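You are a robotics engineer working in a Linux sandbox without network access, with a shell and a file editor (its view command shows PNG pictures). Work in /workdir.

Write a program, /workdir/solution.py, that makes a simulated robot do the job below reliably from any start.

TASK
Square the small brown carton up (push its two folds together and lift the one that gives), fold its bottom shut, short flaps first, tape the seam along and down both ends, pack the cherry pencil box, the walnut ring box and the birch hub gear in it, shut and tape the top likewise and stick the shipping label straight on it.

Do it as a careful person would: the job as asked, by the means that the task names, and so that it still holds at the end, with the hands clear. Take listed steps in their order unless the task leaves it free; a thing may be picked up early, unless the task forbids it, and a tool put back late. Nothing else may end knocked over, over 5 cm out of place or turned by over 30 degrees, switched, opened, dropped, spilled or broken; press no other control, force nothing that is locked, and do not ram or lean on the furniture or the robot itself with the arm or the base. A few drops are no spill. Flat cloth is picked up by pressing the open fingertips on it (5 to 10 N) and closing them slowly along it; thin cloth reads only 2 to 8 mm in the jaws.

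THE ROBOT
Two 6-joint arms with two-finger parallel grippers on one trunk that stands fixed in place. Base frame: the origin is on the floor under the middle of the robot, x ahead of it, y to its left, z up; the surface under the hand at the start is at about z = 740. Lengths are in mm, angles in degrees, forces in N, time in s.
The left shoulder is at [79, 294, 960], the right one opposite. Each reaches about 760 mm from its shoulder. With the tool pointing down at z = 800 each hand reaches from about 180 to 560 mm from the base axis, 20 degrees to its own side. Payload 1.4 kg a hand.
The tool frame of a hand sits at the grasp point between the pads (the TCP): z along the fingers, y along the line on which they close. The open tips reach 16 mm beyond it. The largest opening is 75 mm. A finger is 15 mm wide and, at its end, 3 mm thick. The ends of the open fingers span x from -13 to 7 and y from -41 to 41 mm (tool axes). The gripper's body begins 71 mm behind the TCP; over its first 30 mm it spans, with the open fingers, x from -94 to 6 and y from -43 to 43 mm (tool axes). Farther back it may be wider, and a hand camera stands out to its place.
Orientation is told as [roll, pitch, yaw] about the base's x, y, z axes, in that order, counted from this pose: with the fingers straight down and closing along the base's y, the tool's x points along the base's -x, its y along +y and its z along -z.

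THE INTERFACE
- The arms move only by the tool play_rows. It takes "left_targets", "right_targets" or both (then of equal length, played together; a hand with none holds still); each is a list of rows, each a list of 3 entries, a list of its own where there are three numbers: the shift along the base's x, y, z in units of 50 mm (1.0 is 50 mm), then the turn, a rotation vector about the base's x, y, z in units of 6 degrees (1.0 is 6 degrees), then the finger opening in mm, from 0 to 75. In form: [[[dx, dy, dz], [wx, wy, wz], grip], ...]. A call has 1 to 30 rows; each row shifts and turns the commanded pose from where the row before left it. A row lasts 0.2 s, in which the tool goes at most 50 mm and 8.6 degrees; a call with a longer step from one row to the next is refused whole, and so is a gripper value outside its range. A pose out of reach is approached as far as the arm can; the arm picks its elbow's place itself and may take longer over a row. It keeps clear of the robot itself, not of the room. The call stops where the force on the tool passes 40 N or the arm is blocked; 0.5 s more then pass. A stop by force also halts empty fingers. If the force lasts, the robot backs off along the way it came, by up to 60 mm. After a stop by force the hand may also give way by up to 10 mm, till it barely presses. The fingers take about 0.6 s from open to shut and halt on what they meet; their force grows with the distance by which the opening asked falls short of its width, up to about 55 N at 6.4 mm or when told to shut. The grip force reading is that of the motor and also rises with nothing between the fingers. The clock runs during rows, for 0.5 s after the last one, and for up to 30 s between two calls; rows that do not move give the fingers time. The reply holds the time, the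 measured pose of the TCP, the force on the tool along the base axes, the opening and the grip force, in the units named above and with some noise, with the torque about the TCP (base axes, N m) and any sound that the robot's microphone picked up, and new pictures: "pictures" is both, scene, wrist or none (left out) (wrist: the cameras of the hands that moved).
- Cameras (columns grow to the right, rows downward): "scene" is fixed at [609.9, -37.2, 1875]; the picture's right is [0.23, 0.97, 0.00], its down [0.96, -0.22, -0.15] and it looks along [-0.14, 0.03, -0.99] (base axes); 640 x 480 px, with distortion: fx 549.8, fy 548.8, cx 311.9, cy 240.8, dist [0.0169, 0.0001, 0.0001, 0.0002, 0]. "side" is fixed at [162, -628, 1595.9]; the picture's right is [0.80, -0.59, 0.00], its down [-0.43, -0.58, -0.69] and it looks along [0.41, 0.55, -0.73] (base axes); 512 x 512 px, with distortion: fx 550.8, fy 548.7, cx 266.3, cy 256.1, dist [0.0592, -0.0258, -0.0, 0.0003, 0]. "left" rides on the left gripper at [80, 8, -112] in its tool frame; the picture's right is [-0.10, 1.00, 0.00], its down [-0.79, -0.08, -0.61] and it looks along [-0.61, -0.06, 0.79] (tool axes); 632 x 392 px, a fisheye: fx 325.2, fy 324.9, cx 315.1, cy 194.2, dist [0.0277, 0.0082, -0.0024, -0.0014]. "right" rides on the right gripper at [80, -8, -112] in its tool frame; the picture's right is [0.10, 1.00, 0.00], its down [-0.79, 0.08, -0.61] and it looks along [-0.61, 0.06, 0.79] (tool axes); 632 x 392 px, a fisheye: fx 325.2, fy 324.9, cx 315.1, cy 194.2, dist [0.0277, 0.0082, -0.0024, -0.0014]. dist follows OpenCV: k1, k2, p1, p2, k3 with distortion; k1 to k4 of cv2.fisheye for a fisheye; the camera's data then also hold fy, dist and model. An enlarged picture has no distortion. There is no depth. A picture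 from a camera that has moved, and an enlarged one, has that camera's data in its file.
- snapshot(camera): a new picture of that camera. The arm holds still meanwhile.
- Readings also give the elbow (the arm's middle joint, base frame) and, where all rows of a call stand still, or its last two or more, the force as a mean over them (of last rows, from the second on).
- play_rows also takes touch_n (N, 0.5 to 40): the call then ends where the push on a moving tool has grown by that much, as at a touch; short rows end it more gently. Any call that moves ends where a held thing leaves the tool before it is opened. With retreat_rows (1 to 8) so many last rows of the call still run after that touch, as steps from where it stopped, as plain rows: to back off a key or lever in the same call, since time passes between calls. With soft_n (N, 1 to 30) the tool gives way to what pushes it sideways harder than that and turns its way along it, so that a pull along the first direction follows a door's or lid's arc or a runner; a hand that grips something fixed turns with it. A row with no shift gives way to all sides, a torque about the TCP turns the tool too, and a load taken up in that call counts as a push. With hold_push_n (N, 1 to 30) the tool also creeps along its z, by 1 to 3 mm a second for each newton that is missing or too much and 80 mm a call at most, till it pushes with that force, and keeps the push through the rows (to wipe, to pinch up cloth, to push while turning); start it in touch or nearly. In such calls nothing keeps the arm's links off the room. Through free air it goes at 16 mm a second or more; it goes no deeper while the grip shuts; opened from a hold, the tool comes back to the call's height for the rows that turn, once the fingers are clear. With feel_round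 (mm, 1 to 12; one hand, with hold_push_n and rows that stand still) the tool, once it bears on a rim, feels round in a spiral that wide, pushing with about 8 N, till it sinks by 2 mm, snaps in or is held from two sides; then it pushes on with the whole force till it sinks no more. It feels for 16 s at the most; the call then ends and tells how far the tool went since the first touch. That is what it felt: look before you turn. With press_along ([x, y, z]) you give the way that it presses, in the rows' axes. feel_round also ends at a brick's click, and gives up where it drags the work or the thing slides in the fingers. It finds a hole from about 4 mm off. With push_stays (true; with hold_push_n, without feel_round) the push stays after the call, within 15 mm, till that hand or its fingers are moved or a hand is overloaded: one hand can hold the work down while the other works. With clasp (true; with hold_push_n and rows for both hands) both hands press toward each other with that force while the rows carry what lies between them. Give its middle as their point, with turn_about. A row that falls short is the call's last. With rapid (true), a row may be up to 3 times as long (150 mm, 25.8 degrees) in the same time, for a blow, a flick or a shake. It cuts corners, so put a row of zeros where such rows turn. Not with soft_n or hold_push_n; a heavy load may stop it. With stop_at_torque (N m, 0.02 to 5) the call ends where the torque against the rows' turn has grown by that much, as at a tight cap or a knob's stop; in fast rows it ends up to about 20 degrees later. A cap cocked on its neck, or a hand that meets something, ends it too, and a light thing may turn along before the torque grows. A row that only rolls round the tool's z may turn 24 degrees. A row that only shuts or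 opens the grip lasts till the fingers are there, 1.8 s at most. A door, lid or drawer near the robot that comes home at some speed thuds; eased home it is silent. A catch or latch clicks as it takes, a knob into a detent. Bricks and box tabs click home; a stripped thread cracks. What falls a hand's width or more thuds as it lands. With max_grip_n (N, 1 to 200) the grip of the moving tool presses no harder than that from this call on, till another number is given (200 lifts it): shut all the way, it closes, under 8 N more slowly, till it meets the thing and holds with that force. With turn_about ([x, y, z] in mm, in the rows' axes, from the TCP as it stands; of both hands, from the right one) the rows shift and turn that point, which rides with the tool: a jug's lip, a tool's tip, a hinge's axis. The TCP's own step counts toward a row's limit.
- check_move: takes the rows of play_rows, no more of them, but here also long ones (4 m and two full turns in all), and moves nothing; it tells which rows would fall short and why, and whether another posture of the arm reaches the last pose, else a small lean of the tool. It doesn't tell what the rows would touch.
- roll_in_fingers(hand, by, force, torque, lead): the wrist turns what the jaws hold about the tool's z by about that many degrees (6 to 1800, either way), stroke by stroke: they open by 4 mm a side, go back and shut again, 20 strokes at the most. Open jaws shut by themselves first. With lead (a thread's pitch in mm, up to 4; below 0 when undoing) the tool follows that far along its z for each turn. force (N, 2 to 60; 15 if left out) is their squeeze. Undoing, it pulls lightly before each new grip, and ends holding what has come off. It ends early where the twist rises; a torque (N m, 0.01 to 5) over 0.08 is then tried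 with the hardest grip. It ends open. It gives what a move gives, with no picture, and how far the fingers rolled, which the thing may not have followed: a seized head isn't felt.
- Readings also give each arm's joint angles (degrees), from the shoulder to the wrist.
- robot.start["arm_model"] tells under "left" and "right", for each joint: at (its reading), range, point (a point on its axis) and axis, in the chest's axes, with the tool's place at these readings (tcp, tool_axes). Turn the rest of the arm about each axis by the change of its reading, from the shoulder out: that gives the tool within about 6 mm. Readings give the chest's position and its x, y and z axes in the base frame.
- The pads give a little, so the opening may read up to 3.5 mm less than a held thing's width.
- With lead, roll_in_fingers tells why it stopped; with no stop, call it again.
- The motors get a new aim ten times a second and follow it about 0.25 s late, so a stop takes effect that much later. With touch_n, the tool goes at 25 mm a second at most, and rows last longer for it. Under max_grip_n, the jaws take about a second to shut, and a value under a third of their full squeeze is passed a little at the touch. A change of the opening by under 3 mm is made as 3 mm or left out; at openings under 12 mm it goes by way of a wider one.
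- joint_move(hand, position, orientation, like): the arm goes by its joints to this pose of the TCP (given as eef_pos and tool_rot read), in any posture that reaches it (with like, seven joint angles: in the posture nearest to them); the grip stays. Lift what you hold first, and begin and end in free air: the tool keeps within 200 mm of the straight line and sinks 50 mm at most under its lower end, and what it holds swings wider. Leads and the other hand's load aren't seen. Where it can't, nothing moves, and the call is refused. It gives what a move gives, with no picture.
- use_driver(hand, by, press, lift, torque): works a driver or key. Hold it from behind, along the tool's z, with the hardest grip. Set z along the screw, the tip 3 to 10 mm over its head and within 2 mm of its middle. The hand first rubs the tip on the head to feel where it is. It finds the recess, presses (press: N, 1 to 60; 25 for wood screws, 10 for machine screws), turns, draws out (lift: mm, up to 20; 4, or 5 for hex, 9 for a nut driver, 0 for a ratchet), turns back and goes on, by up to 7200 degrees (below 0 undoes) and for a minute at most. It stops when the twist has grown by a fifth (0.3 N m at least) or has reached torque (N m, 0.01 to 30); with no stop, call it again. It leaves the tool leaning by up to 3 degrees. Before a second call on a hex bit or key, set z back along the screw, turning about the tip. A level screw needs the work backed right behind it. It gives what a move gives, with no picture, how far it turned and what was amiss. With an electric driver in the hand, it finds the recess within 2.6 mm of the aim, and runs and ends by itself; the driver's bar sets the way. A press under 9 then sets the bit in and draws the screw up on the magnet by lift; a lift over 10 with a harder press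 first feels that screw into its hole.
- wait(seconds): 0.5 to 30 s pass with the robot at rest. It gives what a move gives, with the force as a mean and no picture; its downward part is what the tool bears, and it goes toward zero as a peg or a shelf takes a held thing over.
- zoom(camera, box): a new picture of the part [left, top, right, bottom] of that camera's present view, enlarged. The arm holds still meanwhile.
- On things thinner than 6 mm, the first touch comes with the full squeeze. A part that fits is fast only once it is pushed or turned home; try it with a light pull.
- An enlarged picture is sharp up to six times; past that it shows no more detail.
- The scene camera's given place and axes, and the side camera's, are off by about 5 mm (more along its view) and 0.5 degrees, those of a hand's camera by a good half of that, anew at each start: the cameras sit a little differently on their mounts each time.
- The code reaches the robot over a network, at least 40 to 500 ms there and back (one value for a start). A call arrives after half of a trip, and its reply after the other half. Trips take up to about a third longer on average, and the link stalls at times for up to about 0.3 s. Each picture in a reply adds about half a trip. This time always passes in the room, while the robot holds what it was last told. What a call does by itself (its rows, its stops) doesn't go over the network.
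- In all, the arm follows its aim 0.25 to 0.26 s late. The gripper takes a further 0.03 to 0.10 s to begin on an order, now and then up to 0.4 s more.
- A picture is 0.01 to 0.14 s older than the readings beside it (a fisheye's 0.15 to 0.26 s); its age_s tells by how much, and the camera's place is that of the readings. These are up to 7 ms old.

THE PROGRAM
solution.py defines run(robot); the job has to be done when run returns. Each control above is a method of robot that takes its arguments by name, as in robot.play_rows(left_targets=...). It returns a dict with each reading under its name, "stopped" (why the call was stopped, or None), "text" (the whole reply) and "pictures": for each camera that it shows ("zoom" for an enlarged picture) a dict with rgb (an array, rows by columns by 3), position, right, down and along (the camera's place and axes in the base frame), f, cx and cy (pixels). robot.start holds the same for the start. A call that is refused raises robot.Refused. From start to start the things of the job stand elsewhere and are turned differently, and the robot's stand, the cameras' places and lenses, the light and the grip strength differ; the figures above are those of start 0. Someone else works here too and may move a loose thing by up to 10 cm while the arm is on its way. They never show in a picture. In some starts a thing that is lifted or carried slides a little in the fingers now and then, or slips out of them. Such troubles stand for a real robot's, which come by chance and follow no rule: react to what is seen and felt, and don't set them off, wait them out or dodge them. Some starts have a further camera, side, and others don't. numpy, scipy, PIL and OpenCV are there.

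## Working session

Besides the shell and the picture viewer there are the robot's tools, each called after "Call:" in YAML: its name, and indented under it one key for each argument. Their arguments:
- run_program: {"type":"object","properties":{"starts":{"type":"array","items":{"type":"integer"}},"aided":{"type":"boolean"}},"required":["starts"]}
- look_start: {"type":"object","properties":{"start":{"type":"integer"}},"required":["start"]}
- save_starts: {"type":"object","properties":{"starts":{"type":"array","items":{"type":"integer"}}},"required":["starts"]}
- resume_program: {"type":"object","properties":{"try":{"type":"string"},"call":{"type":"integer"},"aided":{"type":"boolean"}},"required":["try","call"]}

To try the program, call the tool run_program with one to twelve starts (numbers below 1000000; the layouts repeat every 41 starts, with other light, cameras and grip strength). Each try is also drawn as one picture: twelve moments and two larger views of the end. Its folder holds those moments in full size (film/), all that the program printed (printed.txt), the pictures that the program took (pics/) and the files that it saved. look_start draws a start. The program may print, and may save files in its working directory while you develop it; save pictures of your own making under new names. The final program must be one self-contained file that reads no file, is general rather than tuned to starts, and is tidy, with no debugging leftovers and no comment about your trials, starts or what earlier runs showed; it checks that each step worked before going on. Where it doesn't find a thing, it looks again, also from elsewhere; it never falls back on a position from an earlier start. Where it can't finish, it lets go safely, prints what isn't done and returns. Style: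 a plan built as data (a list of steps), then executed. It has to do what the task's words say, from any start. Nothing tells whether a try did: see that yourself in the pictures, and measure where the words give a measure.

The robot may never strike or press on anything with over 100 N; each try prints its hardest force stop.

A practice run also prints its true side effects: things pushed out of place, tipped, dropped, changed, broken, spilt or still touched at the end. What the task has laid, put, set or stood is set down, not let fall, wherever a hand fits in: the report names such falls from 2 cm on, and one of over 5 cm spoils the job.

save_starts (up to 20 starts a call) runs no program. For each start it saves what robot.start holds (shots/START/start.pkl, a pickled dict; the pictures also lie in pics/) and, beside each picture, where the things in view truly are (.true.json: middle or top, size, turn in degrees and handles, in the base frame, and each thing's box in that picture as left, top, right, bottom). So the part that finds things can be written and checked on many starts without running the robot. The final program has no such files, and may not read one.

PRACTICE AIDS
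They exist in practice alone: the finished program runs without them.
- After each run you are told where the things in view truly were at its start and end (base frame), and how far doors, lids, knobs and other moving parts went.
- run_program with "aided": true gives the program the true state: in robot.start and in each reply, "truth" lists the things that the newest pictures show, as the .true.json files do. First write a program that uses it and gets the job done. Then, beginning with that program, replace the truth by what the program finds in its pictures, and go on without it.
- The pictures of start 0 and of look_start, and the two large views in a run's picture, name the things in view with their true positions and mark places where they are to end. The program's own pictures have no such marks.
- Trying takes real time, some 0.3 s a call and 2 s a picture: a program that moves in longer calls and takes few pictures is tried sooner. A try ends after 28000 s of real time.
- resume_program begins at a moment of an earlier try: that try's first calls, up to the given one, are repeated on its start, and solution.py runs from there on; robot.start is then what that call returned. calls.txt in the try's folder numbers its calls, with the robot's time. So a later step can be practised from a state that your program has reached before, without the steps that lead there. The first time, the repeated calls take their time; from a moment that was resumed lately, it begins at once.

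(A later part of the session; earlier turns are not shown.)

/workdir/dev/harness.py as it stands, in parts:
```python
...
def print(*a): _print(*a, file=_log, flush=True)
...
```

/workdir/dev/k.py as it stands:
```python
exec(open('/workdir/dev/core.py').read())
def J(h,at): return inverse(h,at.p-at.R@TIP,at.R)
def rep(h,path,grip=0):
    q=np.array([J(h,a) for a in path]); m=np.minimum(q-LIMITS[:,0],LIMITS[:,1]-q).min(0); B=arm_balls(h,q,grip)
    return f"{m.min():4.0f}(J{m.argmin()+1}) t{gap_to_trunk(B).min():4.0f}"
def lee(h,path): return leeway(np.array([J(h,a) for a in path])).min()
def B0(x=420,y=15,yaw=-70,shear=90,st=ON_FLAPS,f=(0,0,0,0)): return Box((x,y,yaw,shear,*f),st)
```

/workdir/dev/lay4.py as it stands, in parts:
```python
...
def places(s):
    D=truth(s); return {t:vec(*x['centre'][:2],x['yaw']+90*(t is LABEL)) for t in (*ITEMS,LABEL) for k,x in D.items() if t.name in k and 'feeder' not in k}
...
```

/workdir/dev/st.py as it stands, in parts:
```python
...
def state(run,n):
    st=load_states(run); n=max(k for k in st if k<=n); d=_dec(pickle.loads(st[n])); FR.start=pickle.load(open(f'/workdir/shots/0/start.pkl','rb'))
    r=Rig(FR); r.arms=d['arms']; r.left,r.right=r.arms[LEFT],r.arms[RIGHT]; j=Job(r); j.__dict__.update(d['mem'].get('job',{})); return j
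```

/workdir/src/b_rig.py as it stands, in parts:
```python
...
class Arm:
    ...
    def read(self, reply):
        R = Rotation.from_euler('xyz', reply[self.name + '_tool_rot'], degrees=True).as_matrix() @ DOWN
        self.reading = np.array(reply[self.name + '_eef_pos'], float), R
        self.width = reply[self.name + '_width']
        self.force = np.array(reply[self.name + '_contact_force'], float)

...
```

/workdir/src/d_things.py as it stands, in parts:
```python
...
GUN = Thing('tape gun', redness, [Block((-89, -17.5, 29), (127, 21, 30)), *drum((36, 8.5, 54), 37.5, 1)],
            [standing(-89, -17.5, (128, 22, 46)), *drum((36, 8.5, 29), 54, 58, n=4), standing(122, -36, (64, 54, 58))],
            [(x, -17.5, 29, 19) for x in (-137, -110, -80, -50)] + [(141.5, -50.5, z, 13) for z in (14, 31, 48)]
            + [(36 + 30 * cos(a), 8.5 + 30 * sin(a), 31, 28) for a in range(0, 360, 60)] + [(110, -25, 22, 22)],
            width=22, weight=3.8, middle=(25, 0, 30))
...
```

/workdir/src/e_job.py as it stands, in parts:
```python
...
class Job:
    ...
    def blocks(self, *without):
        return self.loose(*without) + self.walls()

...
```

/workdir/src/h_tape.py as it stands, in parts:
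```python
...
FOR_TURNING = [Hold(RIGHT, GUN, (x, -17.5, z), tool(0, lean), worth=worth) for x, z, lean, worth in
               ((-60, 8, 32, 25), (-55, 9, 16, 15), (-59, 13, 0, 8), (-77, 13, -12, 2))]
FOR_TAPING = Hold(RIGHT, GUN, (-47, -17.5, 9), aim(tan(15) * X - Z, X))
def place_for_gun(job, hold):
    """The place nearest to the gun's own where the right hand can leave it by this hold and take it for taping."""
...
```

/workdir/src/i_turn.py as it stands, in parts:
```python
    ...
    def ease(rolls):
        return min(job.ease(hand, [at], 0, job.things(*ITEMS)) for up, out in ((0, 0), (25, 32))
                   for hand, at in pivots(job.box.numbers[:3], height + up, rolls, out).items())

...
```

```bash
cd /workdir && cat src/h_tape.py
```

```text
# ----------------------------------------------------------------------------- the tape gun

ROLLER, ROLLER_RADIUS = vec(141.5, -50.5, 31), 12.0
WALL, TOP = LENGTH / 2 + BOARD + ROLLER_RADIUS, BOARD / 2 + ROLLER_RADIUS      # where its middle is as it rolls
DROOP = 1.1                                             # degrees by which the hanging gun tips more than is seen
LEG = 47                                                # how far the tape goes down each end
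FOR_TURNING = [Hold(RIGHT, GUN, (x, -17.5, z), tool(0, lean), worth=worth) for x, z, lean, worth in
               ((-60, 8, 32, 25), (-55, 9, 16, 15), (-59, 13, 0, 8), (-77, 13, -12, 2))]
FOR_TAPING = Hold(RIGHT, GUN, (-47, -17.5, 9), aim(tan(15) * X - Z, X))


def place_for_gun(job, hold):
    """The place nearest to the gun's own where the right hand can leave it by this hold and take it for taping."""
    home, others = job.taken[GUN][0], job.blocks(GUN)
    places = [shift + a * Z + home for shift in grid(165, 15) for a in range(0, 91, 6)]

    def cost(place):
        return norm((place - home) * LEVEL + (turn(place[2] * Z) - turn(home[2] * Z)) @ GUN.middle) + (place - home)[2] / 4

    for place in sorted(places, key=cost):
        if min(h.ease(job, place, []) for h in (FOR_TAPING, hold)) > 3:
            balls = GUN.cover(place)
            if (min(block.gap(balls) for block in others) > 15 and job.margin(balls[:, :3]).min() > 10
                    and min(h.ease(job, place, others) for h in (FOR_TAPING, hold)) > 3):
                return place
    raise Fault('there is no room to turn the tape gun')


def turn_gun(job):
    """Turns the gun on the table, since the wrist cannot roll far enough to take it for taping as it lies."""
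    if FOR_TAPING.ease(job, job.places[GUN], job.blocks(GUN)) < 3:
        hold = pick(job, *FOR_TURNING)
        put(job, hold, place_for_gun(job, hold))
        job.park(RIGHT)


def return_gun(job):
    home = job.taken[GUN][0]
    place = with_room(job, GUN, home)
    if norm(job.places[GUN] - home) > 20:
        ease = [min(hold.ease(job, place, job.blocks(GUN)), 0) for hold in FOR_TURNING]
        put(job, pick(job, *(hold for hold, e in zip(FOR_TURNING, ease) if e > max(ease) - 4)), place)
        job.park(RIGHT)
    if norm(job.find(GUN, free=[RIGHT]) - (home, place)).min() > 20:
        raise Fault('the tape gun does not lie at its place')
    job.park(RIGHT)


def slipped_gun(slip):
    """The hold for taping once the gun has shifted and tipped in the fingers; as it tips it also slides out a little."""
    return FOR_TAPING.slipped(slip[:3] + 0.57 * slip[3] * X, slip[3] * Y)


def gun_in_fingers(job, guess, spread):
    """How far the right hand's camera sees the gun to be from where the hold has it."""
    view, (tcp, R) = job.eyes.look(RIGHT, at_cargo=True), job.right.pose()

    def model(slip):
        hold = slipped_gun(slip)
        return [Block(tcp + R @ hold.in_hand(block.c), 2 * block.half, R @ hold.R.T @ block.axes) for block in GUN.shape]

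    s, _, ((shown, on_edge),) = fit([view], model, guess, spread, np.zeros((6, 0)), GUN.kind)
    if on_edge < max(12, 0.4 * shown):
        raise Fault('the tape gun is not to be seen in the fingers')
    return guess + spread * s


def take_gun(job):
    """Hangs the gun beside the carton. The roller must lie flat to lay the tape, so any slip on the way is measured."""
    job.park(RIGHT)
    grasp(job, FOR_TAPING)
    before = gun_in_fingers(job, np.zeros(4), vec(4, 3, 3, 0.3))
    job.right.point = lift(job, FOR_TAPING).in_hand(ROLLER)
    job.go(right=rolling(job, WALL + 35, 45, 0, STILL))
    check_hold(job, FOR_TAPING)
    slip = gun_in_fingers(job, before, vec(1, 0.5, 0.3, 5)) - before
    job.held = slipped_gun(slip + (0, 0, 0, DROOP))
    job.right.point = job.held.in_hand(ROLLER)
    if abs(slip[3]) > 15 or norm(slip[:3]) > 15:
        raise Fault('the tape gun has slipped in the fingers')


def rolling(job, along, up, lean=0, push=None, rocked=(0, 0, 0)):
    """The gun hanging over the seam with its roller here, its handle leaning toward the left end."""
    box = job.box
    across = box.w if up > 0 else box.s
    down = sin(lean) * np.cross(across, Z) - cos(lean) * Z
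    return At(box.at(along, 0, up), turn(vec(*rocked)) @ aim(-across, down) @ job.held.R, None, push)


def roll(job, speed, *poses):
    job.move(speed, right=[rolling(job, *pose) for pose in poses])
    job.rig.rest()


def press_roller(job, along, up, lean, push):
    """Presses the roller on a face and rocks it until the tape takes; returns by how much it is rocked then.
    Where it comes to rest tells how far off it was believed to be."""
    arm, way = job.right, unit(push)
    ahead = np.cross(job.box.w, way)
    for k, angle in enumerate((0, 3, -3, 6, -6, 0)):
        at = rolling(job, along, up, lean, push * (1 + 0.3 * (k > 0)), angle * ahead)
        at.p = at.p + k * ahead
        if arm.leeway(at) > 0 or not angle:
            job.move(rows=4, right=at)
            job.rig.rest()
        if 'rip' in job.rig.heard:
            break
    beyond = (arm.now.p - at.p) @ way
    if abs(beyond) > 22:
        raise Fault('the roller does not bear on the carton')
    arm.point = arm.point - beyond * way @ arm.now.R
    return angle * ahead


def on_far_edge(box, up=0, push=STILL):
    return At(box.at(-62, 56, 5 + up), aim(tan(52) * box.u - tan(37) * box.w - Z, -box.u), 0, push)


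def start_tape(job):
    push = -6 * job.box.u
    job.rig.heard.clear()
    roll(job, 15, (WALL + 22, 0), (WALL + 18, -LEG))
    job.rig.settle(RIGHT)
    roll(job, 5, (WALL + 2, -LEG))
    rocked = press_roller(job, WALL, -LEG, 0, push)
    roll(job, 6, (WALL, 7 - LEG, 0, push, rocked), (WALL, -7, 0, push, rocked))
    if 'rip' not in job.rig.heard:
        raise Fault('the tape does not take')


def start_afresh(job):
    """After a strip has failed, the flaps are held shut again and a new one is started."""
    shut = min(job.box[NEAR], job.box[FAR]) > 75
    for action in ((press_long_flaps,) if shut else FOLDING) + (take_gun, start_tape):
        action(job)


def tape_top(job):
    box = job.box
    job.move(rows=2, right=At(push=STILL))
    job.rig.heard.clear()
    roll(job, 5, (WALL + 1, 6), (WALL - 7, TOP + 2), (WALL - 21, TOP + 2))
    rocked = press_roller(job, WALL - 21, TOP, 0, -7 * Z)
    roll(job, 8, (WALL - 28, TOP, 0, -7 * Z, rocked), (45, TOP, 0, -9 * Z, rocked))
    job.move(rows=3, left=At(push=STILL))
    job.move(15, left=[raised(job.left.goal, 25), on_far_edge(box, 25)])
    job.move(6, left=on_far_edge(box))
    job.move(rows=4, left=on_far_edge(box, 0, -17 * Z))
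    job.rig.rest()
    roll(job, 10, (-30, TOP, 25, -7 * Z, rocked), (22 - WALL, TOP, 50, -6 * Z, rocked))


def tape_left_end(job):
    push = 5.5 * job.box.u
    job.move(rows=2, right=At(push=STILL))
    job.rig.heard.discard('rip')
    roll(job, 5, (7 - WALL, TOP + 2, 55), (-WALL - 3, 5, 55), (-WALL - 2, -10, 55))
    rocked = press_roller(job, -WALL, -10, 55, push)
    if 'snap' in job.rig.heard:
        raise Fault('the tape has been cut too soon')
    roll(job, 6, (-WALL, -17, 55, push, rocked), (-WALL, -LEG, 55, push, rocked))


def cut_tape(job):
    """Tips the gun until its blade bites."""
    u = job.box.u
    job.rig.heard.clear()
    for lean in (22, 12, 4):
        roll(job, 6, (-WALL, -LEG - 2, lean + 20, 2.5 * u), (-WALL - 3, -LEG - 3, lean + 11, u),
             (-WALL - 12, -LEG - 3, lean, STILL))
        roll(job, 12, (-WALL - 35, 7 - LEG, lean - 7))
        if 'snap' in job.rig.heard:
            roll(job, 12, (-WALL - 35, 0, 15))
            return
    raise Fault('the tape is not cut')


def lay_gun_down(job):
    job.move(rows=3, left=At(push=STILL))
    job.draw_back(LEFT, 70)
    job.box = job.box.but(**dict.fromkeys(NUMBERS[4:], 90))
    job.park(LEFT)
    put(job, job.held, job.taken[GUN][-1])
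    job.park(RIGHT)


def check_shut(job):
    """Between flaps that have sprung open, the dark inside would show."""
    box = job.find_box(free=HANDS, shear=2)
    view = job.eyes.look(around=box.at(), size=330)
    pixels = view.project(np.array([[box.at(along, across, 3) for along in range(-24, 25, 8)] for across in range(-60, 61, 4)]))
    profile = sample(view.rgb[..., 0], pixels).mean(1)
    if (profile < 0.45 * np.percentile(profile, 75))[view.shows(pixels).all(1)].any():
        raise Fault('the flaps have sprung open')


TAPING = tape_top, tape_left_end, cut_tape
```

```bash
cd /workdir && cat src/e_job.py src/e_survey.py
```

```text
# ----------------------------------------------------------------------------- the workplace

PARKED = vec(-10, -25, 110, 55, 90, 0)
WORK_YAW = -39.0                                        # the carton's heading at which both arms reach all they must


def together(*poses):
    """Waypoints by hand, from a row of poses of both hands."""
    return {hand: [pose[hand] for pose in poses] for hand in poses[0]}


def backed(at, by, grip=None):
    """The same pose, drawn back along the fingers."""
    return At(at.p - by * at.R[:, 2], at.R, at.grip if grip is None else grip, STILL)


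def raised(at, by, grip=None):
    return At(at.p + by * Z, at.R, at.grip if grip is None else grip, STILL)


def distinct(places, apart=12):
    return [place for k, place in enumerate(places) if all(norm(place - other) > apart for other in places[:k])]


class Job:
    """The robot and what it knows of the things on the table."""

    def __init__(self, rig):
        self.rig, self.eyes, self.arms = rig, rig.eyes, rig.arms
        self.move, self.left, self.right = rig.move, rig.left, rig.right
        self.table = self.box = self.label_hold = self.label = self.held = None
        self.opening_place = self.forming = self.turning = self.spot = None
        self.places, self.taken, self.packed, self.attempt = {}, {}, [], 0

    def things(self, *without):
        return [block for thing, place in self.places.items() if thing not in without for block in thing.blocks(place)]

    def loose(self, *without):
        return self.things(*without) + (self.box.plates() if self.box else [])

    def walls(self):
        return [] if self.table is None else set_down(WALLS, *self.table)

    def blocks(self, *without):
        return self.loose(*without) + self.walls()

    def room(self, balls, places):
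        """How far these balls, laid at each of the places, are from the things that must stay where they are."""
        return np.min([block.gap(laid(balls, places)) for block in self.things(*ITEMS)], 0)

    def margin(self, points):
        """How far inside the table's edges these points lie."""
        top = TABLE_TOP.model(self.table)[0]
        return (top.half - np.abs((points - top.c) @ top.axes))[..., :2].min(-1)

    def ease(self, hand, poses, opening, blocks):
        """How much the arm has to spare in these poses, in its joints and all round; below 0 they will not do."""
        q = np.array([self.arms[hand].joints(at) for at in poses])
        if leeway(q).min() < -3:
            return leeway(q).min() - 50
        balls = arm_balls(hand, q, opening)
        room = [block.gap(balls).min() for block in blocks] + [(balls[:, 4:, 2] - balls[:, 4:, 3]).min() - TABLE + 8]
        return min(leeway(q).min() - 9, gap_to_trunk(balls).min() - 15, 2 * min(room) - 10)

    def go(self, **goals):
        for hand, goal in goals.items():
            self.rig.travel(hand, goal, self.blocks())

    def park(self, *hands):
        self.go(**{hand: PARKED for hand in hands if norm(self.arms[hand].q - PARKED) > 10})

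    def draw_back(self, hand, by):
        """Back along the fingers, so far or as far as the arm reaches."""
        arm = self.arms[hand]
        ways = [backed(arm.goal, back) for back in np.linspace(by, by / 2, 6)]
        self.move(20, **{hand: max(ways, key=lambda at: min(arm.leeway(at), 2))})

    def let_go(self, hand, back=85):
        self.move(rows=3, **{hand: At(grip=30, push=STILL)})
        self.draw_back(hand, back)

    def look_from_elsewhere(self, hand, target, sights, **options):
        q, sight = self.eyes.vantage(hand, target, self.blocks(), sights, **options)
        self.go(**{hand: q})
        sights.append(sight)
        return self.eyes.look(hand)

    def fit_box(self, views, states=({},), **spread):
        """Fits the carton's outline, in one of these states; the numbers named may be about so far from what is believed."""
        loose = dict.fromkeys(NUMBERS[4:], 1.5) if self.box.shear > 5 else {}
        spread = {'x': 12, 'y': 12, 'yaw': 5, **loose, **spread}

        def model(numbers):
            return self.box.but(**dict(zip(spread, numbers))).plates()

        guess = np.array([self.box[name] for name in spread])
        turned = [guess + a * (np.arange(len(guess)) == 2) for a in (0, -8, 8, -16, 16, -26, 26)]
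        views = [view.without(self.things(PLACARD)) for view in views]
        places = distinct([guess] + [search([self.eyes.updated(view)], model, turned, grid(120, 8))[1] for view in views[:2]])
        guesses = [[state.get(name, value) for name, value in zip(spread, place)] for place in places for state in states]
        found = self.eyes.locate(views, model, guesses, list(spread.values()))
        if found is not None:
            self.box = self.box.but(**dict(zip(spread, found)))
        return found is not None

    def fit_thing(self, views, thing, least=0.55):
        place = self.places[thing]
        turned = [place + (0, 0, a) for a in np.linspace(-45, 45, 13) if abs(a) <= thing.period / 2]
        views = [view.without(self.loose(thing, PLACARD)) for view in views]
        guesses = [place] + [search([self.eyes.updated(view)], thing.model, turned, grid(130, 5), thing.kind, 5)[1]
                             for view in views]
        found = self.eyes.locate(views, thing.model, distinct(guesses, 6), (10, 10, 6), least, kind=thing.kind)
        if found is not None:
            self.places[thing] = found
        return found is not None

    def seek(self, name, fits, middle, size, hands, free):
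        """Looks from above and from these hands until the views fit; the free hands may move for a better look."""
        views, sights = [self.eyes.look(around=middle, size=size)] + [self.eyes.look(hand) for hand in hands], []
        for hand in (*free, *free, None):
            if fits(views):
                return
            if hand:
                views = [self.look_from_elsewhere(hand, middle, sights), self.eyes.look(around=middle, size=size)]
        raise Fault(f'the {name} is not to be seen')

    def find(self, thing, *hands, free=()):
        middle = thing.model(self.places[thing])[0].c
        self.seek(thing.name, lambda views: self.fit_thing(views, thing), middle, thing.span + 240, hands, free)
        return self.places[thing]

    def find_box(self, *hands, free=(), **spread):
        self.seek('carton', lambda views: self.fit_box(views, **spread), self.box.middle, 520, hands, free)
        return self.box

    def approach(self, poses, **spread):
        """Brings hands to their poses at the carton and looks from there; goes again if it is not where it was."""
        for _ in range(3):
            goals = poses(self.box)
            self.go(**goals)
            again = poses(self.find_box(*goals, **spread))
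            if all(norm(again[hand].p - goals[hand].p) < 30 for hand in goals):
                return self.box
        raise Fault('the carton does not stay where it is')

    def study_box(self, hands=HANDS, looks=2, **spread):
        """Looks at the carton from several sides, which also tells where the hands truly are."""
        views, sights = [self.eyes.look(around=self.box.middle, size=520)], []
        for hand in hands:
            for _ in range(looks):
                views.append(self.look_from_elsewhere(hand, self.box.middle, sights))
            self.park(hand)
        if not self.fit_box(views, **spread):
            self.find_box(free=hands, **spread)
        return self.box


# ----------------------------------------------------------------------------- picking and putting

class Hold:
    """A hand's hold on a thing: the fingertips and the tool axes, in the thing's own axes."""

    def __init__(self, hand, thing, tip, R, width=None, worth=25, shut=False):
        self.hand, self.thing, self.tip, self.R, self.worth = hand, thing, vec(*tip), R, worth
        self.width = width or thing.width
        self.opening = 0 if shut else min(75, self.width + 30)

    def at(self, place, up=0, back=0, grip=None):
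        axes = turn(place[2] * Z)
        return backed(At(vec(place[0], place[1], TABLE + up) + axes @ self.tip, axes @ self.R), back, grip)

    def in_hand(self, points):
        return (points - self.tip) @ self.R + TIP

    def slipped(self, shift, spin):
        """This hold after the thing has slid in the fingers, and turned about their pads."""
        pads, back = self.tip - 18 * self.R[:, 2], turn(-spin)
        return Hold(self.hand, self.thing, pads + back @ (self.tip - pads - shift), back @ self.R, self.width)

    def cargo(self):
        return np.c_[self.in_hand(self.thing.balls[:, :3]), self.thing.balls[:, 3]]

    def ease(self, job, place, blocks):
        return job.ease(self.hand, [self.at(place, *offset) for offset in ((0, 0), (25, 70))], self.opening, blocks)


def easiest(job, holds):
    """Of these holds on a thing, the easiest and the thing's place as it counts for that hold; None if none will do."""
    thing, blocks = holds[0].thing, job.blocks(holds[0].thing)
    ways = [(hold, job.places[thing] + (0, 0, a)) for hold in holds for a in range(0, 360, thing.period)]
    ease = [min(hold.ease(job, place, blocks), hold.worth) for hold, place in ways]
    return ways[np.argmax(ease)] if max(ease) >= 0 else None


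def with_room(job, thing, place):
    """A place near this one from which the thing can be lifted straight up."""
    shifts = np.array([shift for shift in grid(30, 5) if norm(shift) <= 30])
    balls = np.concatenate([thing.cover(place + shifts) + (0, 0, up, 0) for up in (0, 25, 50)], -2)
    room = np.min([block.gap(balls) for block in job.things(thing)], 0)
    return place + shifts[np.argmax(np.minimum(room, 14) - 0.2 * norm(shifts))]


def holds_it(job, hold):
    return -5 < job.arms[hold.hand].width - hold.width < 4


def check_hold(job, hold):
    if not holds_it(job, hold):
        raise Fault(f'the {hold.thing.name} is not in the fingers')


def reach_for(job, hold):
    """Brings the open fingers round a thing, looking on the way; false if it is not where it was."""
    hand, thing = hold.hand, hold.thing
    job.go(**{hand: hold.at(job.places[thing], 25, 70, hold.opening)})
    for speed, offsets in ((15, [(25, 40), (25, 10)]), (8, [(0, 0)])):
        before, q = job.places[thing], job.arms[hand].q
        place = job.find(thing, hand, free=[hand])
        if norm(hold.at(place).p - hold.at(before).p) > 20 or abs(place[2] - before[2]) > 20:
            return False
        if norm(job.arms[hand].q - q) > 15:
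            job.go(**{hand: hold.at(place, 25, 70)})
            job.move(15, **{hand: hold.at(place, 25, 10)})
        job.move(speed, **{hand: [hold.at(place, *offset) for offset in offsets]})
        job.rig.settle(hand, within=2.5)
    return True


def grasp(job, *holds):
    """Shuts the fingers on a thing that lies on the table, by one of these holds."""
    thing = holds[0].thing
    for _ in range(6):
        if not (way := easiest(job, holds)):
            raise Fault(f'the {thing.name} is out of reach')
        hold, job.places[thing] = way
        if not reach_for(job, hold):
            continue
        hand, arm = hold.hand, job.arms[hold.hand]
        job.move(rows=5, **{hand: At(grip=0)})
        if holds_it(job, hold):
            job.held, arm.load, arm.cargo = hold, (thing.weight, hold.in_hand(thing.middle)), hold.cargo()
            job.taken.setdefault(thing, []).append(job.places.pop(thing))
            return hold
        job.move(rows=3, **{hand: At(grip=hold.opening)})
        job.move(20, **{hand: hold.at(job.places[thing], 25, 70)})
    raise Fault(f'the {thing.name} could not be taken')


def lift(job, hold):
    place = with_room(job, hold.thing, job.taken[hold.thing][-1])
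    job.move(15, **{hold.hand: [hold.at(place, 5), hold.at(place, 30), hold.at(place, 50, 60)]})
    check_hold(job, hold)
    return hold


def pick(job, *holds):
    return lift(job, grasp(job, *holds))


def release(job, hold, by):
    arm = job.arms[hold.hand]
    check_hold(job, hold)
    job.held = arm.load = arm.cargo = None
    job.move(rows=2, **{hold.hand: At(push=-1 * Z)})
    job.move(rows=4, **{hold.hand: At(grip=min(75, hold.width + by), push=STILL)})


def put(job, hold, place):
    """Sets what is held down on the table."""
    hand = hold.hand
    job.arms[hand].point = TIP
    job.go(**{hand: hold.at(place, 50, 60)})
    job.move(15, **{hand: [hold.at(place, 30), hold.at(place, 15)]})
    job.move(5, **{hand: hold.at(place)})
    release(job, hold, 30)
    job.move(20, **{hand: hold.at(place, 25, 70)})
    job.places[hold.thing] = np.array(place, float)

# ----------------------------------------------------------------------------- the survey

LOOKOUTS = {LEFT: ((-120, 380), (60, 230)), RIGHT: ((-120, -430), (60, -230))}      # places on the table, in its axes


def find_table(job):
    """Finds the placard, and from there the table, whose back and left edges are walls."""
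    def fitted(thing, views, guesses, reach):
        found = [search(some, thing.model, guesses, grid(reach, 13), thing.kind, 13)[1]
                 for some in (views, views[:1], views[1:3])]
        return job.eyes.locate(views, thing.model, found, (20, 20, 4), 0.45, kind=thing.kind)

    views = []
    for swing in (0, -25, 12):
        job.go(**dict.fromkeys(HANDS, PARKED - swing * np.eye(6)[0]))
        views = [job.eyes.look(camera) for camera in ('scene', *HANDS)] + views
        placard = fitted(PLACARD, views, [vec(700, -100, a) for a in range(-48, 49, 6)], 420)
        if placard is not None:
            job.places[PLACARD] = placard
            guesses = [placard - 220 * heading(placard[2]) + a * Z for a in range(-16, 17, 2)]
            job.table = fitted(TABLE_TOP, [view.without(job.things()) for view in views], guesses, 200)
            if job.table is not None:
                return
    raise Fault('the table is not to be seen')


def scan(job, view, thing, yaws):
    """The places on the table where a view may show a thing, each with how well it does."""
    step, view = np.clip(thing.span / 25, 5, 10), job.eyes.updated(view).without(job.loose())
    spots = grid(900, step) + job.table * LEVEL + TABLE * Z
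    pixels = view.project(spots + thing.shape[0].c[2] * Z)
    near = ndimage.maximum_filter(np.where(view.hidden, 0, view.image(thing.kind)), 15)
    spots = spots[view.shows(pixels) & (job.margin(spots) > 0) & (sample(near, pixels) > 0.4)]
    tiles = [spots[(spots // 200 == tile).all(1)] for tile in np.unique(spots // 200, axis=0)]
    return [search([view], thing.rough, [vec(*tile.mean(0)[:2], a) for a in yaws], tile - tile.mean(0), thing.kind, step)
            for tile in tiles]


def look_round(job, sights):
    views = [job.eyes.look()]
    for hand, spots in LOOKOUTS.items():
        for x, y in spots:
            target = set_down([standing(x, y, STILL)], *job.table)[0].c
            earlier = sights.setdefault((x, y), [])
            views.append(job.look_from_elsewhere(hand, target, earlier, distance=(400, 560), height=(45, 85)))
        job.park(hand)
    return views


def discover(job, thing, views, sights):
    """Searches the whole table for a thing, and has a closer look at the likeliest places."""
    yaws = job.table[2] + (np.arange(-54, 55, 6) if thing.period == 360 else np.arange(0, thing.period, 6))
    for looked in range(3):
        found = sorted(((*f, view) for view in views for f in scan(job, view, thing, yaws)), key=lambda f: -f[0])
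        for _, place, view in [f for f in found if f[0] > 0.45 - 0.06 * looked][:3]:
            job.places[thing], closer = place, job.eyes.look(around=thing.model(place)[0].c, size=thing.span + 240)
            if job.fit_thing([view, closer], thing, 0.66 - 0.06 * looked):
                return
            del job.places[thing]
        views[:] = views[-5:] + look_round(job, sights)
    raise Fault(f'the {thing.name} is not to be seen')


def survey(job):
    """Finds everything; what is found is left out of the search for the rest."""
    sights = {}
    views = look_round(job, sights)
    for thing in (FLAT_CARTON, GUN, LABEL, *ITEMS):
        discover(job, thing, views, sights)
    x, y, yaw = job.places.pop(FLAT_CARTON)
    job.box = max((flat_box(x, y, wrap(yaw + a)) for a in (0, 180)), key=lambda box: slots_shown(job, box, views))


def slots_shown(job, box, views):
    """How dark the flat carton is where the slots between its upper flaps should be."""
    points = np.array([[box.at(-35 + off, 3, up) for up in (*range(15, 70, 6), *range(-170, -110, 6))] for off in range(-15, 16)])
    darkness = []
    for view in map(job.eyes.updated, views):
        pixels = view.project(points)
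        whole = view.shows(pixels).all(0)
        if whole.sum() > 6:
            profile = sample(view.rgb.sum(-1), pixels[:, whole]).mean(1)
            darkness.append(1 - profile.min() / np.median(profile))
    return np.mean(darkness or [0])
```

```bash
cd /workdir && cat dev/e.py dev/st.py dev/x.sh; ls runs/111_start109; grep -vE "head pan|heard: rip" runs/111_start109/log.txt | tail -90 | cut -c1-220
```

```text
def exp(robot):
    drive(robot, verbose=False)
# load a logged state offline: job = state(run, call)
exec(open('/workdir/dev/k.py').read())
_h=open('/workdir/dev/harness.py').read(); exec(_h[_h.index('THINGS ='):_h.index('class DevRig')])
class FR: Refused=RuntimeError
def state(run,n):
    st=load_states(run); n=max(k for k in st if k<=n); d=_dec(pickle.loads(st[n])); FR.start=pickle.load(open(f'/workdir/shots/0/start.pkl','rb'))
    r=Rig(FR); r.arms=d['arms']; r.left,r.right=r.arms[LEFT],r.arms[RIGHT]; j=Job(r); j.__dict__.update(d['mem'].get('job',{})); return j
#!/bin/bash
cd /workdir; cat src/[a-z]_*.py dev/harness.py dev/e.py > solution.py; python3 -m py_compile solution.py
calls.txt
f043.pkl
f096.pkl
f109.pkl
f115.pkl
f120.pkl
f134.pkl
f139.pkl
f152.pkl
f158.pkl
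f167.pkl
f172.pkl
f188.pkl
f192.pkl
f233.pkl
f243.pkl
f256.pkl
f262.pkl
f276.pkl
f287.pkl
f338.pkl
f342.pkl
f352.pkl
f358.pkl
f372.pkl
f383.pkl
f399.pkl
f403.pkl
f413.pkl
f419.pkl
f433.pkl
f444.pkl
f460.pkl
f464.pkl
f478.pkl
f484.pkl
f498.pkl
f509.pkl
film
film.png
log.txt
pics
printed.txt
solution.py
states.log
t023.pkl
t024.pkl
t025.pkl
t026.pkl
t027.pkl
t028.pkl
t047.pkl
t057.pkl
t073.pkl
t079.pkl
t208.pkl
t216.pkl
t292.pkl
t296.pkl
t329.pkl
[96] fit True [417.2 -63.8 -79.4 2 0 0 0 0] d=[-0.1 0.5 -0.1 0] cnt=[[144, 131], [156, 131], [136, 112]] |s|=2.2 
    
[109] fit True [435.5 -48.7 -85.8 2 0 0 0 0] d=[0.5 1.3 -0.8 0] cnt=[[246, 209], [41, 41], [49, 45]] |s|=1.0 
    
[115] fit True [435.7 -48.7 -85.8 2 0 0 0 0] d=[0.2 0 -0 0] cnt=[[246, 209], [82, 76], [98, 93]] |s|=1.7 
    
[120] fit True [435.5 -48.6 -85.8 2 0 0 0 0] d=[-0.2 0.1 0 0] cnt=[[246, 209], [88, 86], [68, 60]] |s|=0.9 
    
[134] fit True [433.2 -25.6 -86.3 32.9 0.8 0.2 -0.4 0.6] d=[-0.7 1 -0.5 6.9] cnt=[[225, 203], [95, 64], [86, 70]] |s|=2.1 
    
== [134] 5 stand it bottom up t=None
[139] fit True [432.5 -25.3 -86.4 33.8 1.4 0.8 -0.6 -0.1] d=[-0.7 0.3 -0.1 0.9] cnt=[[190, 172], [66, 66]] |s|=1.2 
    
[152] fit True [418.4 9.6 -74.9 26.6 0.9 -0.2 -0.2 -4.8] d=[8.4 9.6 0.1 -7.2] cnt=[[145, 139], [112, 111]] |s|=3.7 
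    
== [152] 6 square it up t=278.4
[158] fit True [418.1 9.3 -74.8 26.2 0.4 -0.4 0.2 -5.4] d=[-0.3 -0.3 0.2 -0.4] cnt=[[199, 193], [65, 65], [70, 69]] |s|=1.3 
    
[167] fit True [416.8 11.5 -99.9 95.8 1.8 -0.2 0.9 -6.5] d=[-1.2 2.2 -1.4 -0.2] cnt=[[286, 270], [76, 74], [72, 41]] |s|=2.1 
    
== [167] 7 crease the right short flap t=None
[172] fit True [416.7 12 -100 96.3 2.2 -0.1 1.1 -6.6] d=[-0.1 0.5 -0.1 0.5] cnt=[[246, 231], [110, 109]] |s|=1.3 
    
== [184] 8 crease the left short flap t=335.8
[188] fit True [411.9 -91.4 -30.7 84.7 3.7 22.4 1.2 -7.4] d=[-20.1 -36.4 8.3 -11.6] cnt=[[144, 123], [59, 53]] |s|=4.0 
    
[192] fit True [413.6 -92.6 -30.7 84.2 3.1 23.5 1.2 -6.7] d=[1.7 -1.2 0 -0.5] cnt=[[182, 147], [89, 85]] |s|=1.3 
    
== [204] 9 turn the tape gun for the taping t=366.2
[208] tape gun True [488 -552.1 -1.3] d=[2 -1.7 1.3] cnt=[[58, 54], [86, 86]] |s|=0.8
[216] tape gun True [488.2 -551.3 -1.7] d=[0.2 0.8 -0.4] cnt=[[49, 44], [90, 89]] |s|=0.6
== [227] 10 fold the bottom shut, short flaps first, and start the tape t=407.4
[233] fit True [431.5 -57.2 -39.8 85.3 22.5 23.9 -0.8 -6.8] d=[-0.5 -2.2 -0.8 1.1] cnt=[[130, 114], [126, 114], [128, 116]] |s|=1.9 
    
[243] fit True [428.7 -49.4 -39.9 86.8 88.8 90.2 -1 -10.1] d=[-2.8 7.8 -0.1 1.6] cnt=[[207, 183], [102, 88]] |s|=1.5 
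    
[256] fit True [434.7 -50.9 -39.7 87.6 89.3 89 -1.6 65.5] d=[6 -1.5 0.2 0.7] cnt=[[259, 234], [135, 115]] |s|=2.0 
    
[262] fit True [435.8 -52.7 -39.6 86.8 89.7 88.7 28 66.5] d=[1.1 -1.9 0.1 -0.8] cnt=[[178, 168], [72, 63]] |s|=0.9 
    
[276] fit True [434.9 -53.9 -39.5 85.7 89.6 90 89.4 32.5] d=[-0.8 -1.2 0.2 -1.1] cnt=[[169, 162], [94, 81]] |s|=0.7 
    
[287] fit True [437.2 -55.2 -40.5 88 89.6 89.9 89.7 90.6] d=[2.3 -1.3 -1 2.3] cnt=[[96, 84], [140, 140]] |s|=2.4 
    
[292] tape gun True [487.8 -567.9 28.8] d=[-0.4 -1.6 0.5] cnt=[[58, 50], [87, 84]] |s|=1.4
[296] tape gun True [488.5 -566.9 29.1] d=[0.7 1.1 0.2] cnt=[[42, 41], [94, 90]] |s|=1.0
[301] gun in hand [1.1 1.8 0.6 0] [[59 41]] []
   [303] >> ['heard: thud', 'stopped in row 14 (right hand): the held thing left the tool; the commanded pose is now the measured one']
Could not fold the bottom shut, short flaps first, and start the tape: the move was cut short: stopped in row 14 (right hand): the held thing left the tool; the commanded pose is now the measured one.
[329] tape gun True [565.1 -330.7 51.8] d=[5.5 2.4 -1.8] cnt=[[40, 39], [64, 56]] |s|=1.2
[338] fit True [433.8 -50.8 -39.8 86.9 91.7 87 53.4 54.6] d=[-3.4 4.4 0.7 -1.1] cnt=[[249, 235], [165, 140], [164, 160]] |s|=1.2 
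    
[342] fit True [434 -50.9 -39.7 86.8 91.7 87 53.5 51.9] d=[0.2 -0 0.1 -0.2] cnt=[[230, 210], [255, 244]] |s|=1.5 
    
[352] fit True [435.1 -52.9 -39.5 87.7 91.5 88.1 55.9 46.8] d=[1.2 -2.1 0.2 1] cnt=[[153, 148], [77, 74]] |s|=1.3 
    
[358] fit True [436.4 -54.1 -39.7 88.6 91.8 88.1 82.9 47.4] d=[1.3 -1.2 -0.2 0.9] cnt=[[150, 132], [142, 124]] |s|=1.5 
    
[372] fit True [433.3 -52.1 -38.9 86.3 89.7 89.9 89 44] d=[-3.1 2 0.8 -2.3] cnt=[[150, 147], [74, 72]] |s|=1.3 
    
[383] fit True [436.3 -53.8 -39.8 88.1 89.7 89.8 89.9 90.7] d=[3 -1.6 -0.8 1.8] cnt=[[96, 85], [147, 147]] |s|=2.2 
    
Could not fold the bottom shut, short flaps first, and start the tape: the tape gun is out of reach.
[399] fit True [430.3 -48.4 -39.6 88.5 91.7 89.9 54.7 53.7] d=[-5.9 5.4 0.1 0.3] cnt=[[236, 221], [168, 144], [168, 166]] |s|=1.5 
    
[403] fit True [430.2 -48.1 -39.6 87.9 91.7 89.8 53.3 51.4] d=[-0.1 0.2 0 -0.6] cnt=[[225, 204], [252, 239]] |s|=1.4 
    
[413] fit True [430 -48.9 -39.5 88.6 91.5 88.1 55.3 46.9] d=[-0.2 -0.7 0.1 0.8] cnt=[[151, 146], [74, 72]] |s|=1.2 
    
[419] fit True [431.7 -50.5 -39.8 90 91.8 88.2 81.6 47.6] d=[1.6 -1.6 -0.3 1.4] cnt=[[147, 132], [139, 116]] |s|=1.3 
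    
[433] fit True [428.5 -47.9 -39.2 88 89.7 90 89 43.8] d=[-3.2 2.6 0.6 -2] cnt=[[153, 149], [67, 66]] |s|=1.1 
    
[444] fit True [431.2 -49.6 -39.7 89.2 89.7 89.9 90.2 90.4] d=[2.7 -1.8 -0.5 1.2] cnt=[[96, 85], [141, 141]] |s|=2.1 
    
Could not fold the bottom shut, short flaps first, and start the tape: the tape gun is out of reach.
[460] fit True [435.8 -2.5 -57.5 89.2 81.8 88.7 55.2 54] d=[4.7 47.1 -17.8 0.1] cnt=[[252, 249], [128, 112], [111, 110]] |s|=1.2 
    
[464] fit True [435.7 -2.3 -57.4 89.1 81.1 88.6 54.1 51.5] d=[-0.2 0.2 0.1 -0.1] cnt=[[251, 244], [269, 234]] |s|=1.4 
    
[478] fit True [433.7 -56.2 -40.7 89.5 81.3 87.9 55.2 46.5] d=[1.7 -1.2 0.3 0.4] cnt=[[148, 148], [75, 72]] |s|=1.1 
    
[484] fit True [435 -58.5 -40.8 90.1 81.3 87.9 85.1 47.2] d=[1.3 -2.2 -0.1 0.5] cnt=[[143, 125], [146, 131]] |s|=1.3 
    
[498] fit True [432.8 -56.5 -40.1 87.8 89.7 90 89 43.9] d=[-2.2 1.9 0.7 -2.3] cnt=[[152, 148], [71, 69]] |s|=1.2 
    
[509] fit True [435.2 -58 -40.7 89 89.7 89.9 90.7 90.7] d=[2.4 -1.4 -0.7 1.3] cnt=[[98, 86], [142, 142]] |s|=1.9 
    
Could not fold the bottom shut, short flaps first, and start the tape: the tape gun is out of reach.
== GAVE UP
```

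```bash
cd /workdir && cat > /tmp/q.py <<'E'
exec(open('/workdir/dev/st.py').read())
j=state('111_start109',336)
print(j.places[GUN], j.taken[GUN], j.box.middle, j.spot)
bl=j.blocks(GUN)
print('taping',FOR_TAPING.ease(j,j.places[GUN],bl), FOR_TAPING.ease(j,j.places[GUN],[]))
print([round(h.ease(j,j.places[GUN],bl),1) for h in FOR_TURNING],[round(h.ease(j,j.places[GUN],[]),1) for h in FOR_TURNING])
for h in FOR_TURNING:
    try: print(place_for_gun(j,h))
    except Fault as f: print(f)
E
python3 /tmp/q.py; sed -n 295,306p runs/111_start109/calls.txt | cut -c1-250; ls runs/111_start109/film; ls runs/111_start109/pics | sed -n 1,400p | tr '\n' ' ' | cut -c1-3000
```

```text
[ 565.1 -330.7   51.8] [array([ 488.2, -551.3,   -1.7]), array([ 488.5, -566.9,   29.1])] [437.2 -55.2 866.5] [432. -55.]
taping -1.023398717627984 -1.023398717627984
[np.float64(30.2), np.float64(17.8), np.float64(-2.8), np.float64(-64.3)] [np.float64(30.2), np.float64(17.8), np.float64(-2.8), np.float64(-64.3)]
[ 488.2 -566.3   28.3]
[ 488.2 -566.3   28.3]
[ 473.2 -551.3   28.3]
[ 458.2 -551.3   46.3]
295 524.0 s zoom
296 524.2 s snapshot
297 529.9 s play_rows
298 531.3 s wait
299 533.0 s play_rows
300 534.4 s wait
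301 534.5 s snapshot
302 537.5 s play_rows
303 541.5 s play_rows
304 542.4 s joint_move
305 543.2 s joint_move
306 544.5 s play_rows
00_0s.png
01_36s.png
02_84s.png
03_107s.png
04_150s.png
05_213s.png
06_300s.png
07_416s.png
08_556s.png
09_651s.png
10_763s.png
11_877s.png
000_left.json 000_left.png 000_right.json 000_right.png 000_scene.json 000_scene.png 000_side.json 000_side.png 005_scene.json 005_scene.png 006_left.json 006_left.png 007_right.json 007_right.png 008_scene.json 008_scene.png 011_left.json 011_left.png 015_left.json 015_left.png 020_right.json 020_right.png 023_right.json 023_right.png 028_zoom.json 028_zoom.png 029_zoom.json 029_zoom.png 030_zoom.json 030_zoom.png 032_zoom.json 032_zoom.png 033_zoom.json 033_zoom.png 035_zoom.json 035_zoom.png 036_zoom.json 036_zoom.png 040_left.json 040_left.png 044_left.json 044_left.png 049_right.json 049_right.png 053_right.json 053_right.png 059_zoom.json 059_zoom.png 060_left.json 060_left.png 071_zoom.json 071_zoom.png 072_left.json 072_left.png 091_zoom.json 091_zoom.png 092_left.json 092_left.png 098_zoom.json 098_zoom.png 099_left.json 099_left.png 117_zoom.json 117_zoom.png 118_left.json 118_left.png 119_right.json 119_right.png 132_zoom.json 132_zoom.png 133_left.json 133_left.png 134_right.json 134_right.png 139_zoom.json 139_zoom.png 140_left.json 140_left.png 141_right.json 141_right.png 144_zoom.json 144_zoom.png 145_left.json 145_left.png 146_right.json 146_right.png 160_zoom.json 160_zoom.png 161_left.json 161_left.png 162_right.json 162_right.png 167_zoom.json 167_zoom.png 168_left.json 168_left.png 178_zoom.json 178_zoom.png 181_left.json 181_left.png 187_zoom.json 187_zoom.png 188_left.json 188_left.png 189_right.json 189_right.png 197_zoom.json 197_zoom.png 198_left.json 198_left.png 199_right.json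 199_right.png 203_zoom.json 203_zoom.png 204_right.json 204_right.png 221_zoom.json 221_zoom.png 222_right.json 222_right.png 225_zoom.json 225_zoom.png 226_right.json 226_right.png 242_zoom.json 242_zoom.png 243_right.json 243_right.png 251_zoom.json 251_zoom.png 252_right.json 252_right.png 269_zoom.json 269_zoom.png 270_right.json 270_right.png 271_left.json 271_left.png 281_zoom.json 281_zoom.png 282_left.json 282_left.png 294_zoom.json 294_zoom.png 295_right.json 295_right.png 301_zoom.json 301_zoom.png 302_right.json 302_right.png 316_zoom.json 316_zoom.png 317_left.json 317_left.png 327_zoom.json 327_zoom.png 328_right.json 328_right.png 333_zoom.json 333_zoom.png 334_right.json 334_right.png 337_zoom.json 337_zoom.png 338_right.json 338_right.png 343_right.json 343_right.png 356_scene.json 356_scene.png 359_left.json 359_left.png 362_left.json 362_left.png 366_right.json 366_right.png 369_right.json 369_right.png 372_zoom.json 372_zoom.png 373_zoom.json 373_zoom.png 377_left.json 377_left.png 381_right.json 381_right.png 385_zoom.json 385_zoom.png 386_left.json 386_left.png 396_zoom.json 396_zoom.png 397_right.json 397_right.png 402_zoom.json 402_zoom.png 403_right.json 403_right.png 416_zoom.json 416_zoom.png 417_left.json 417_left.png 428_zoom.json 428_zoom.png 429_right.json 429_right.png 437_zoom.json 437_zoom.png 440_left.json 440_left.png 445_right.json 445_right.png 449_zoom.json 449_zoom.png 450_left.json 450_left.png 459_zoom.jso
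```

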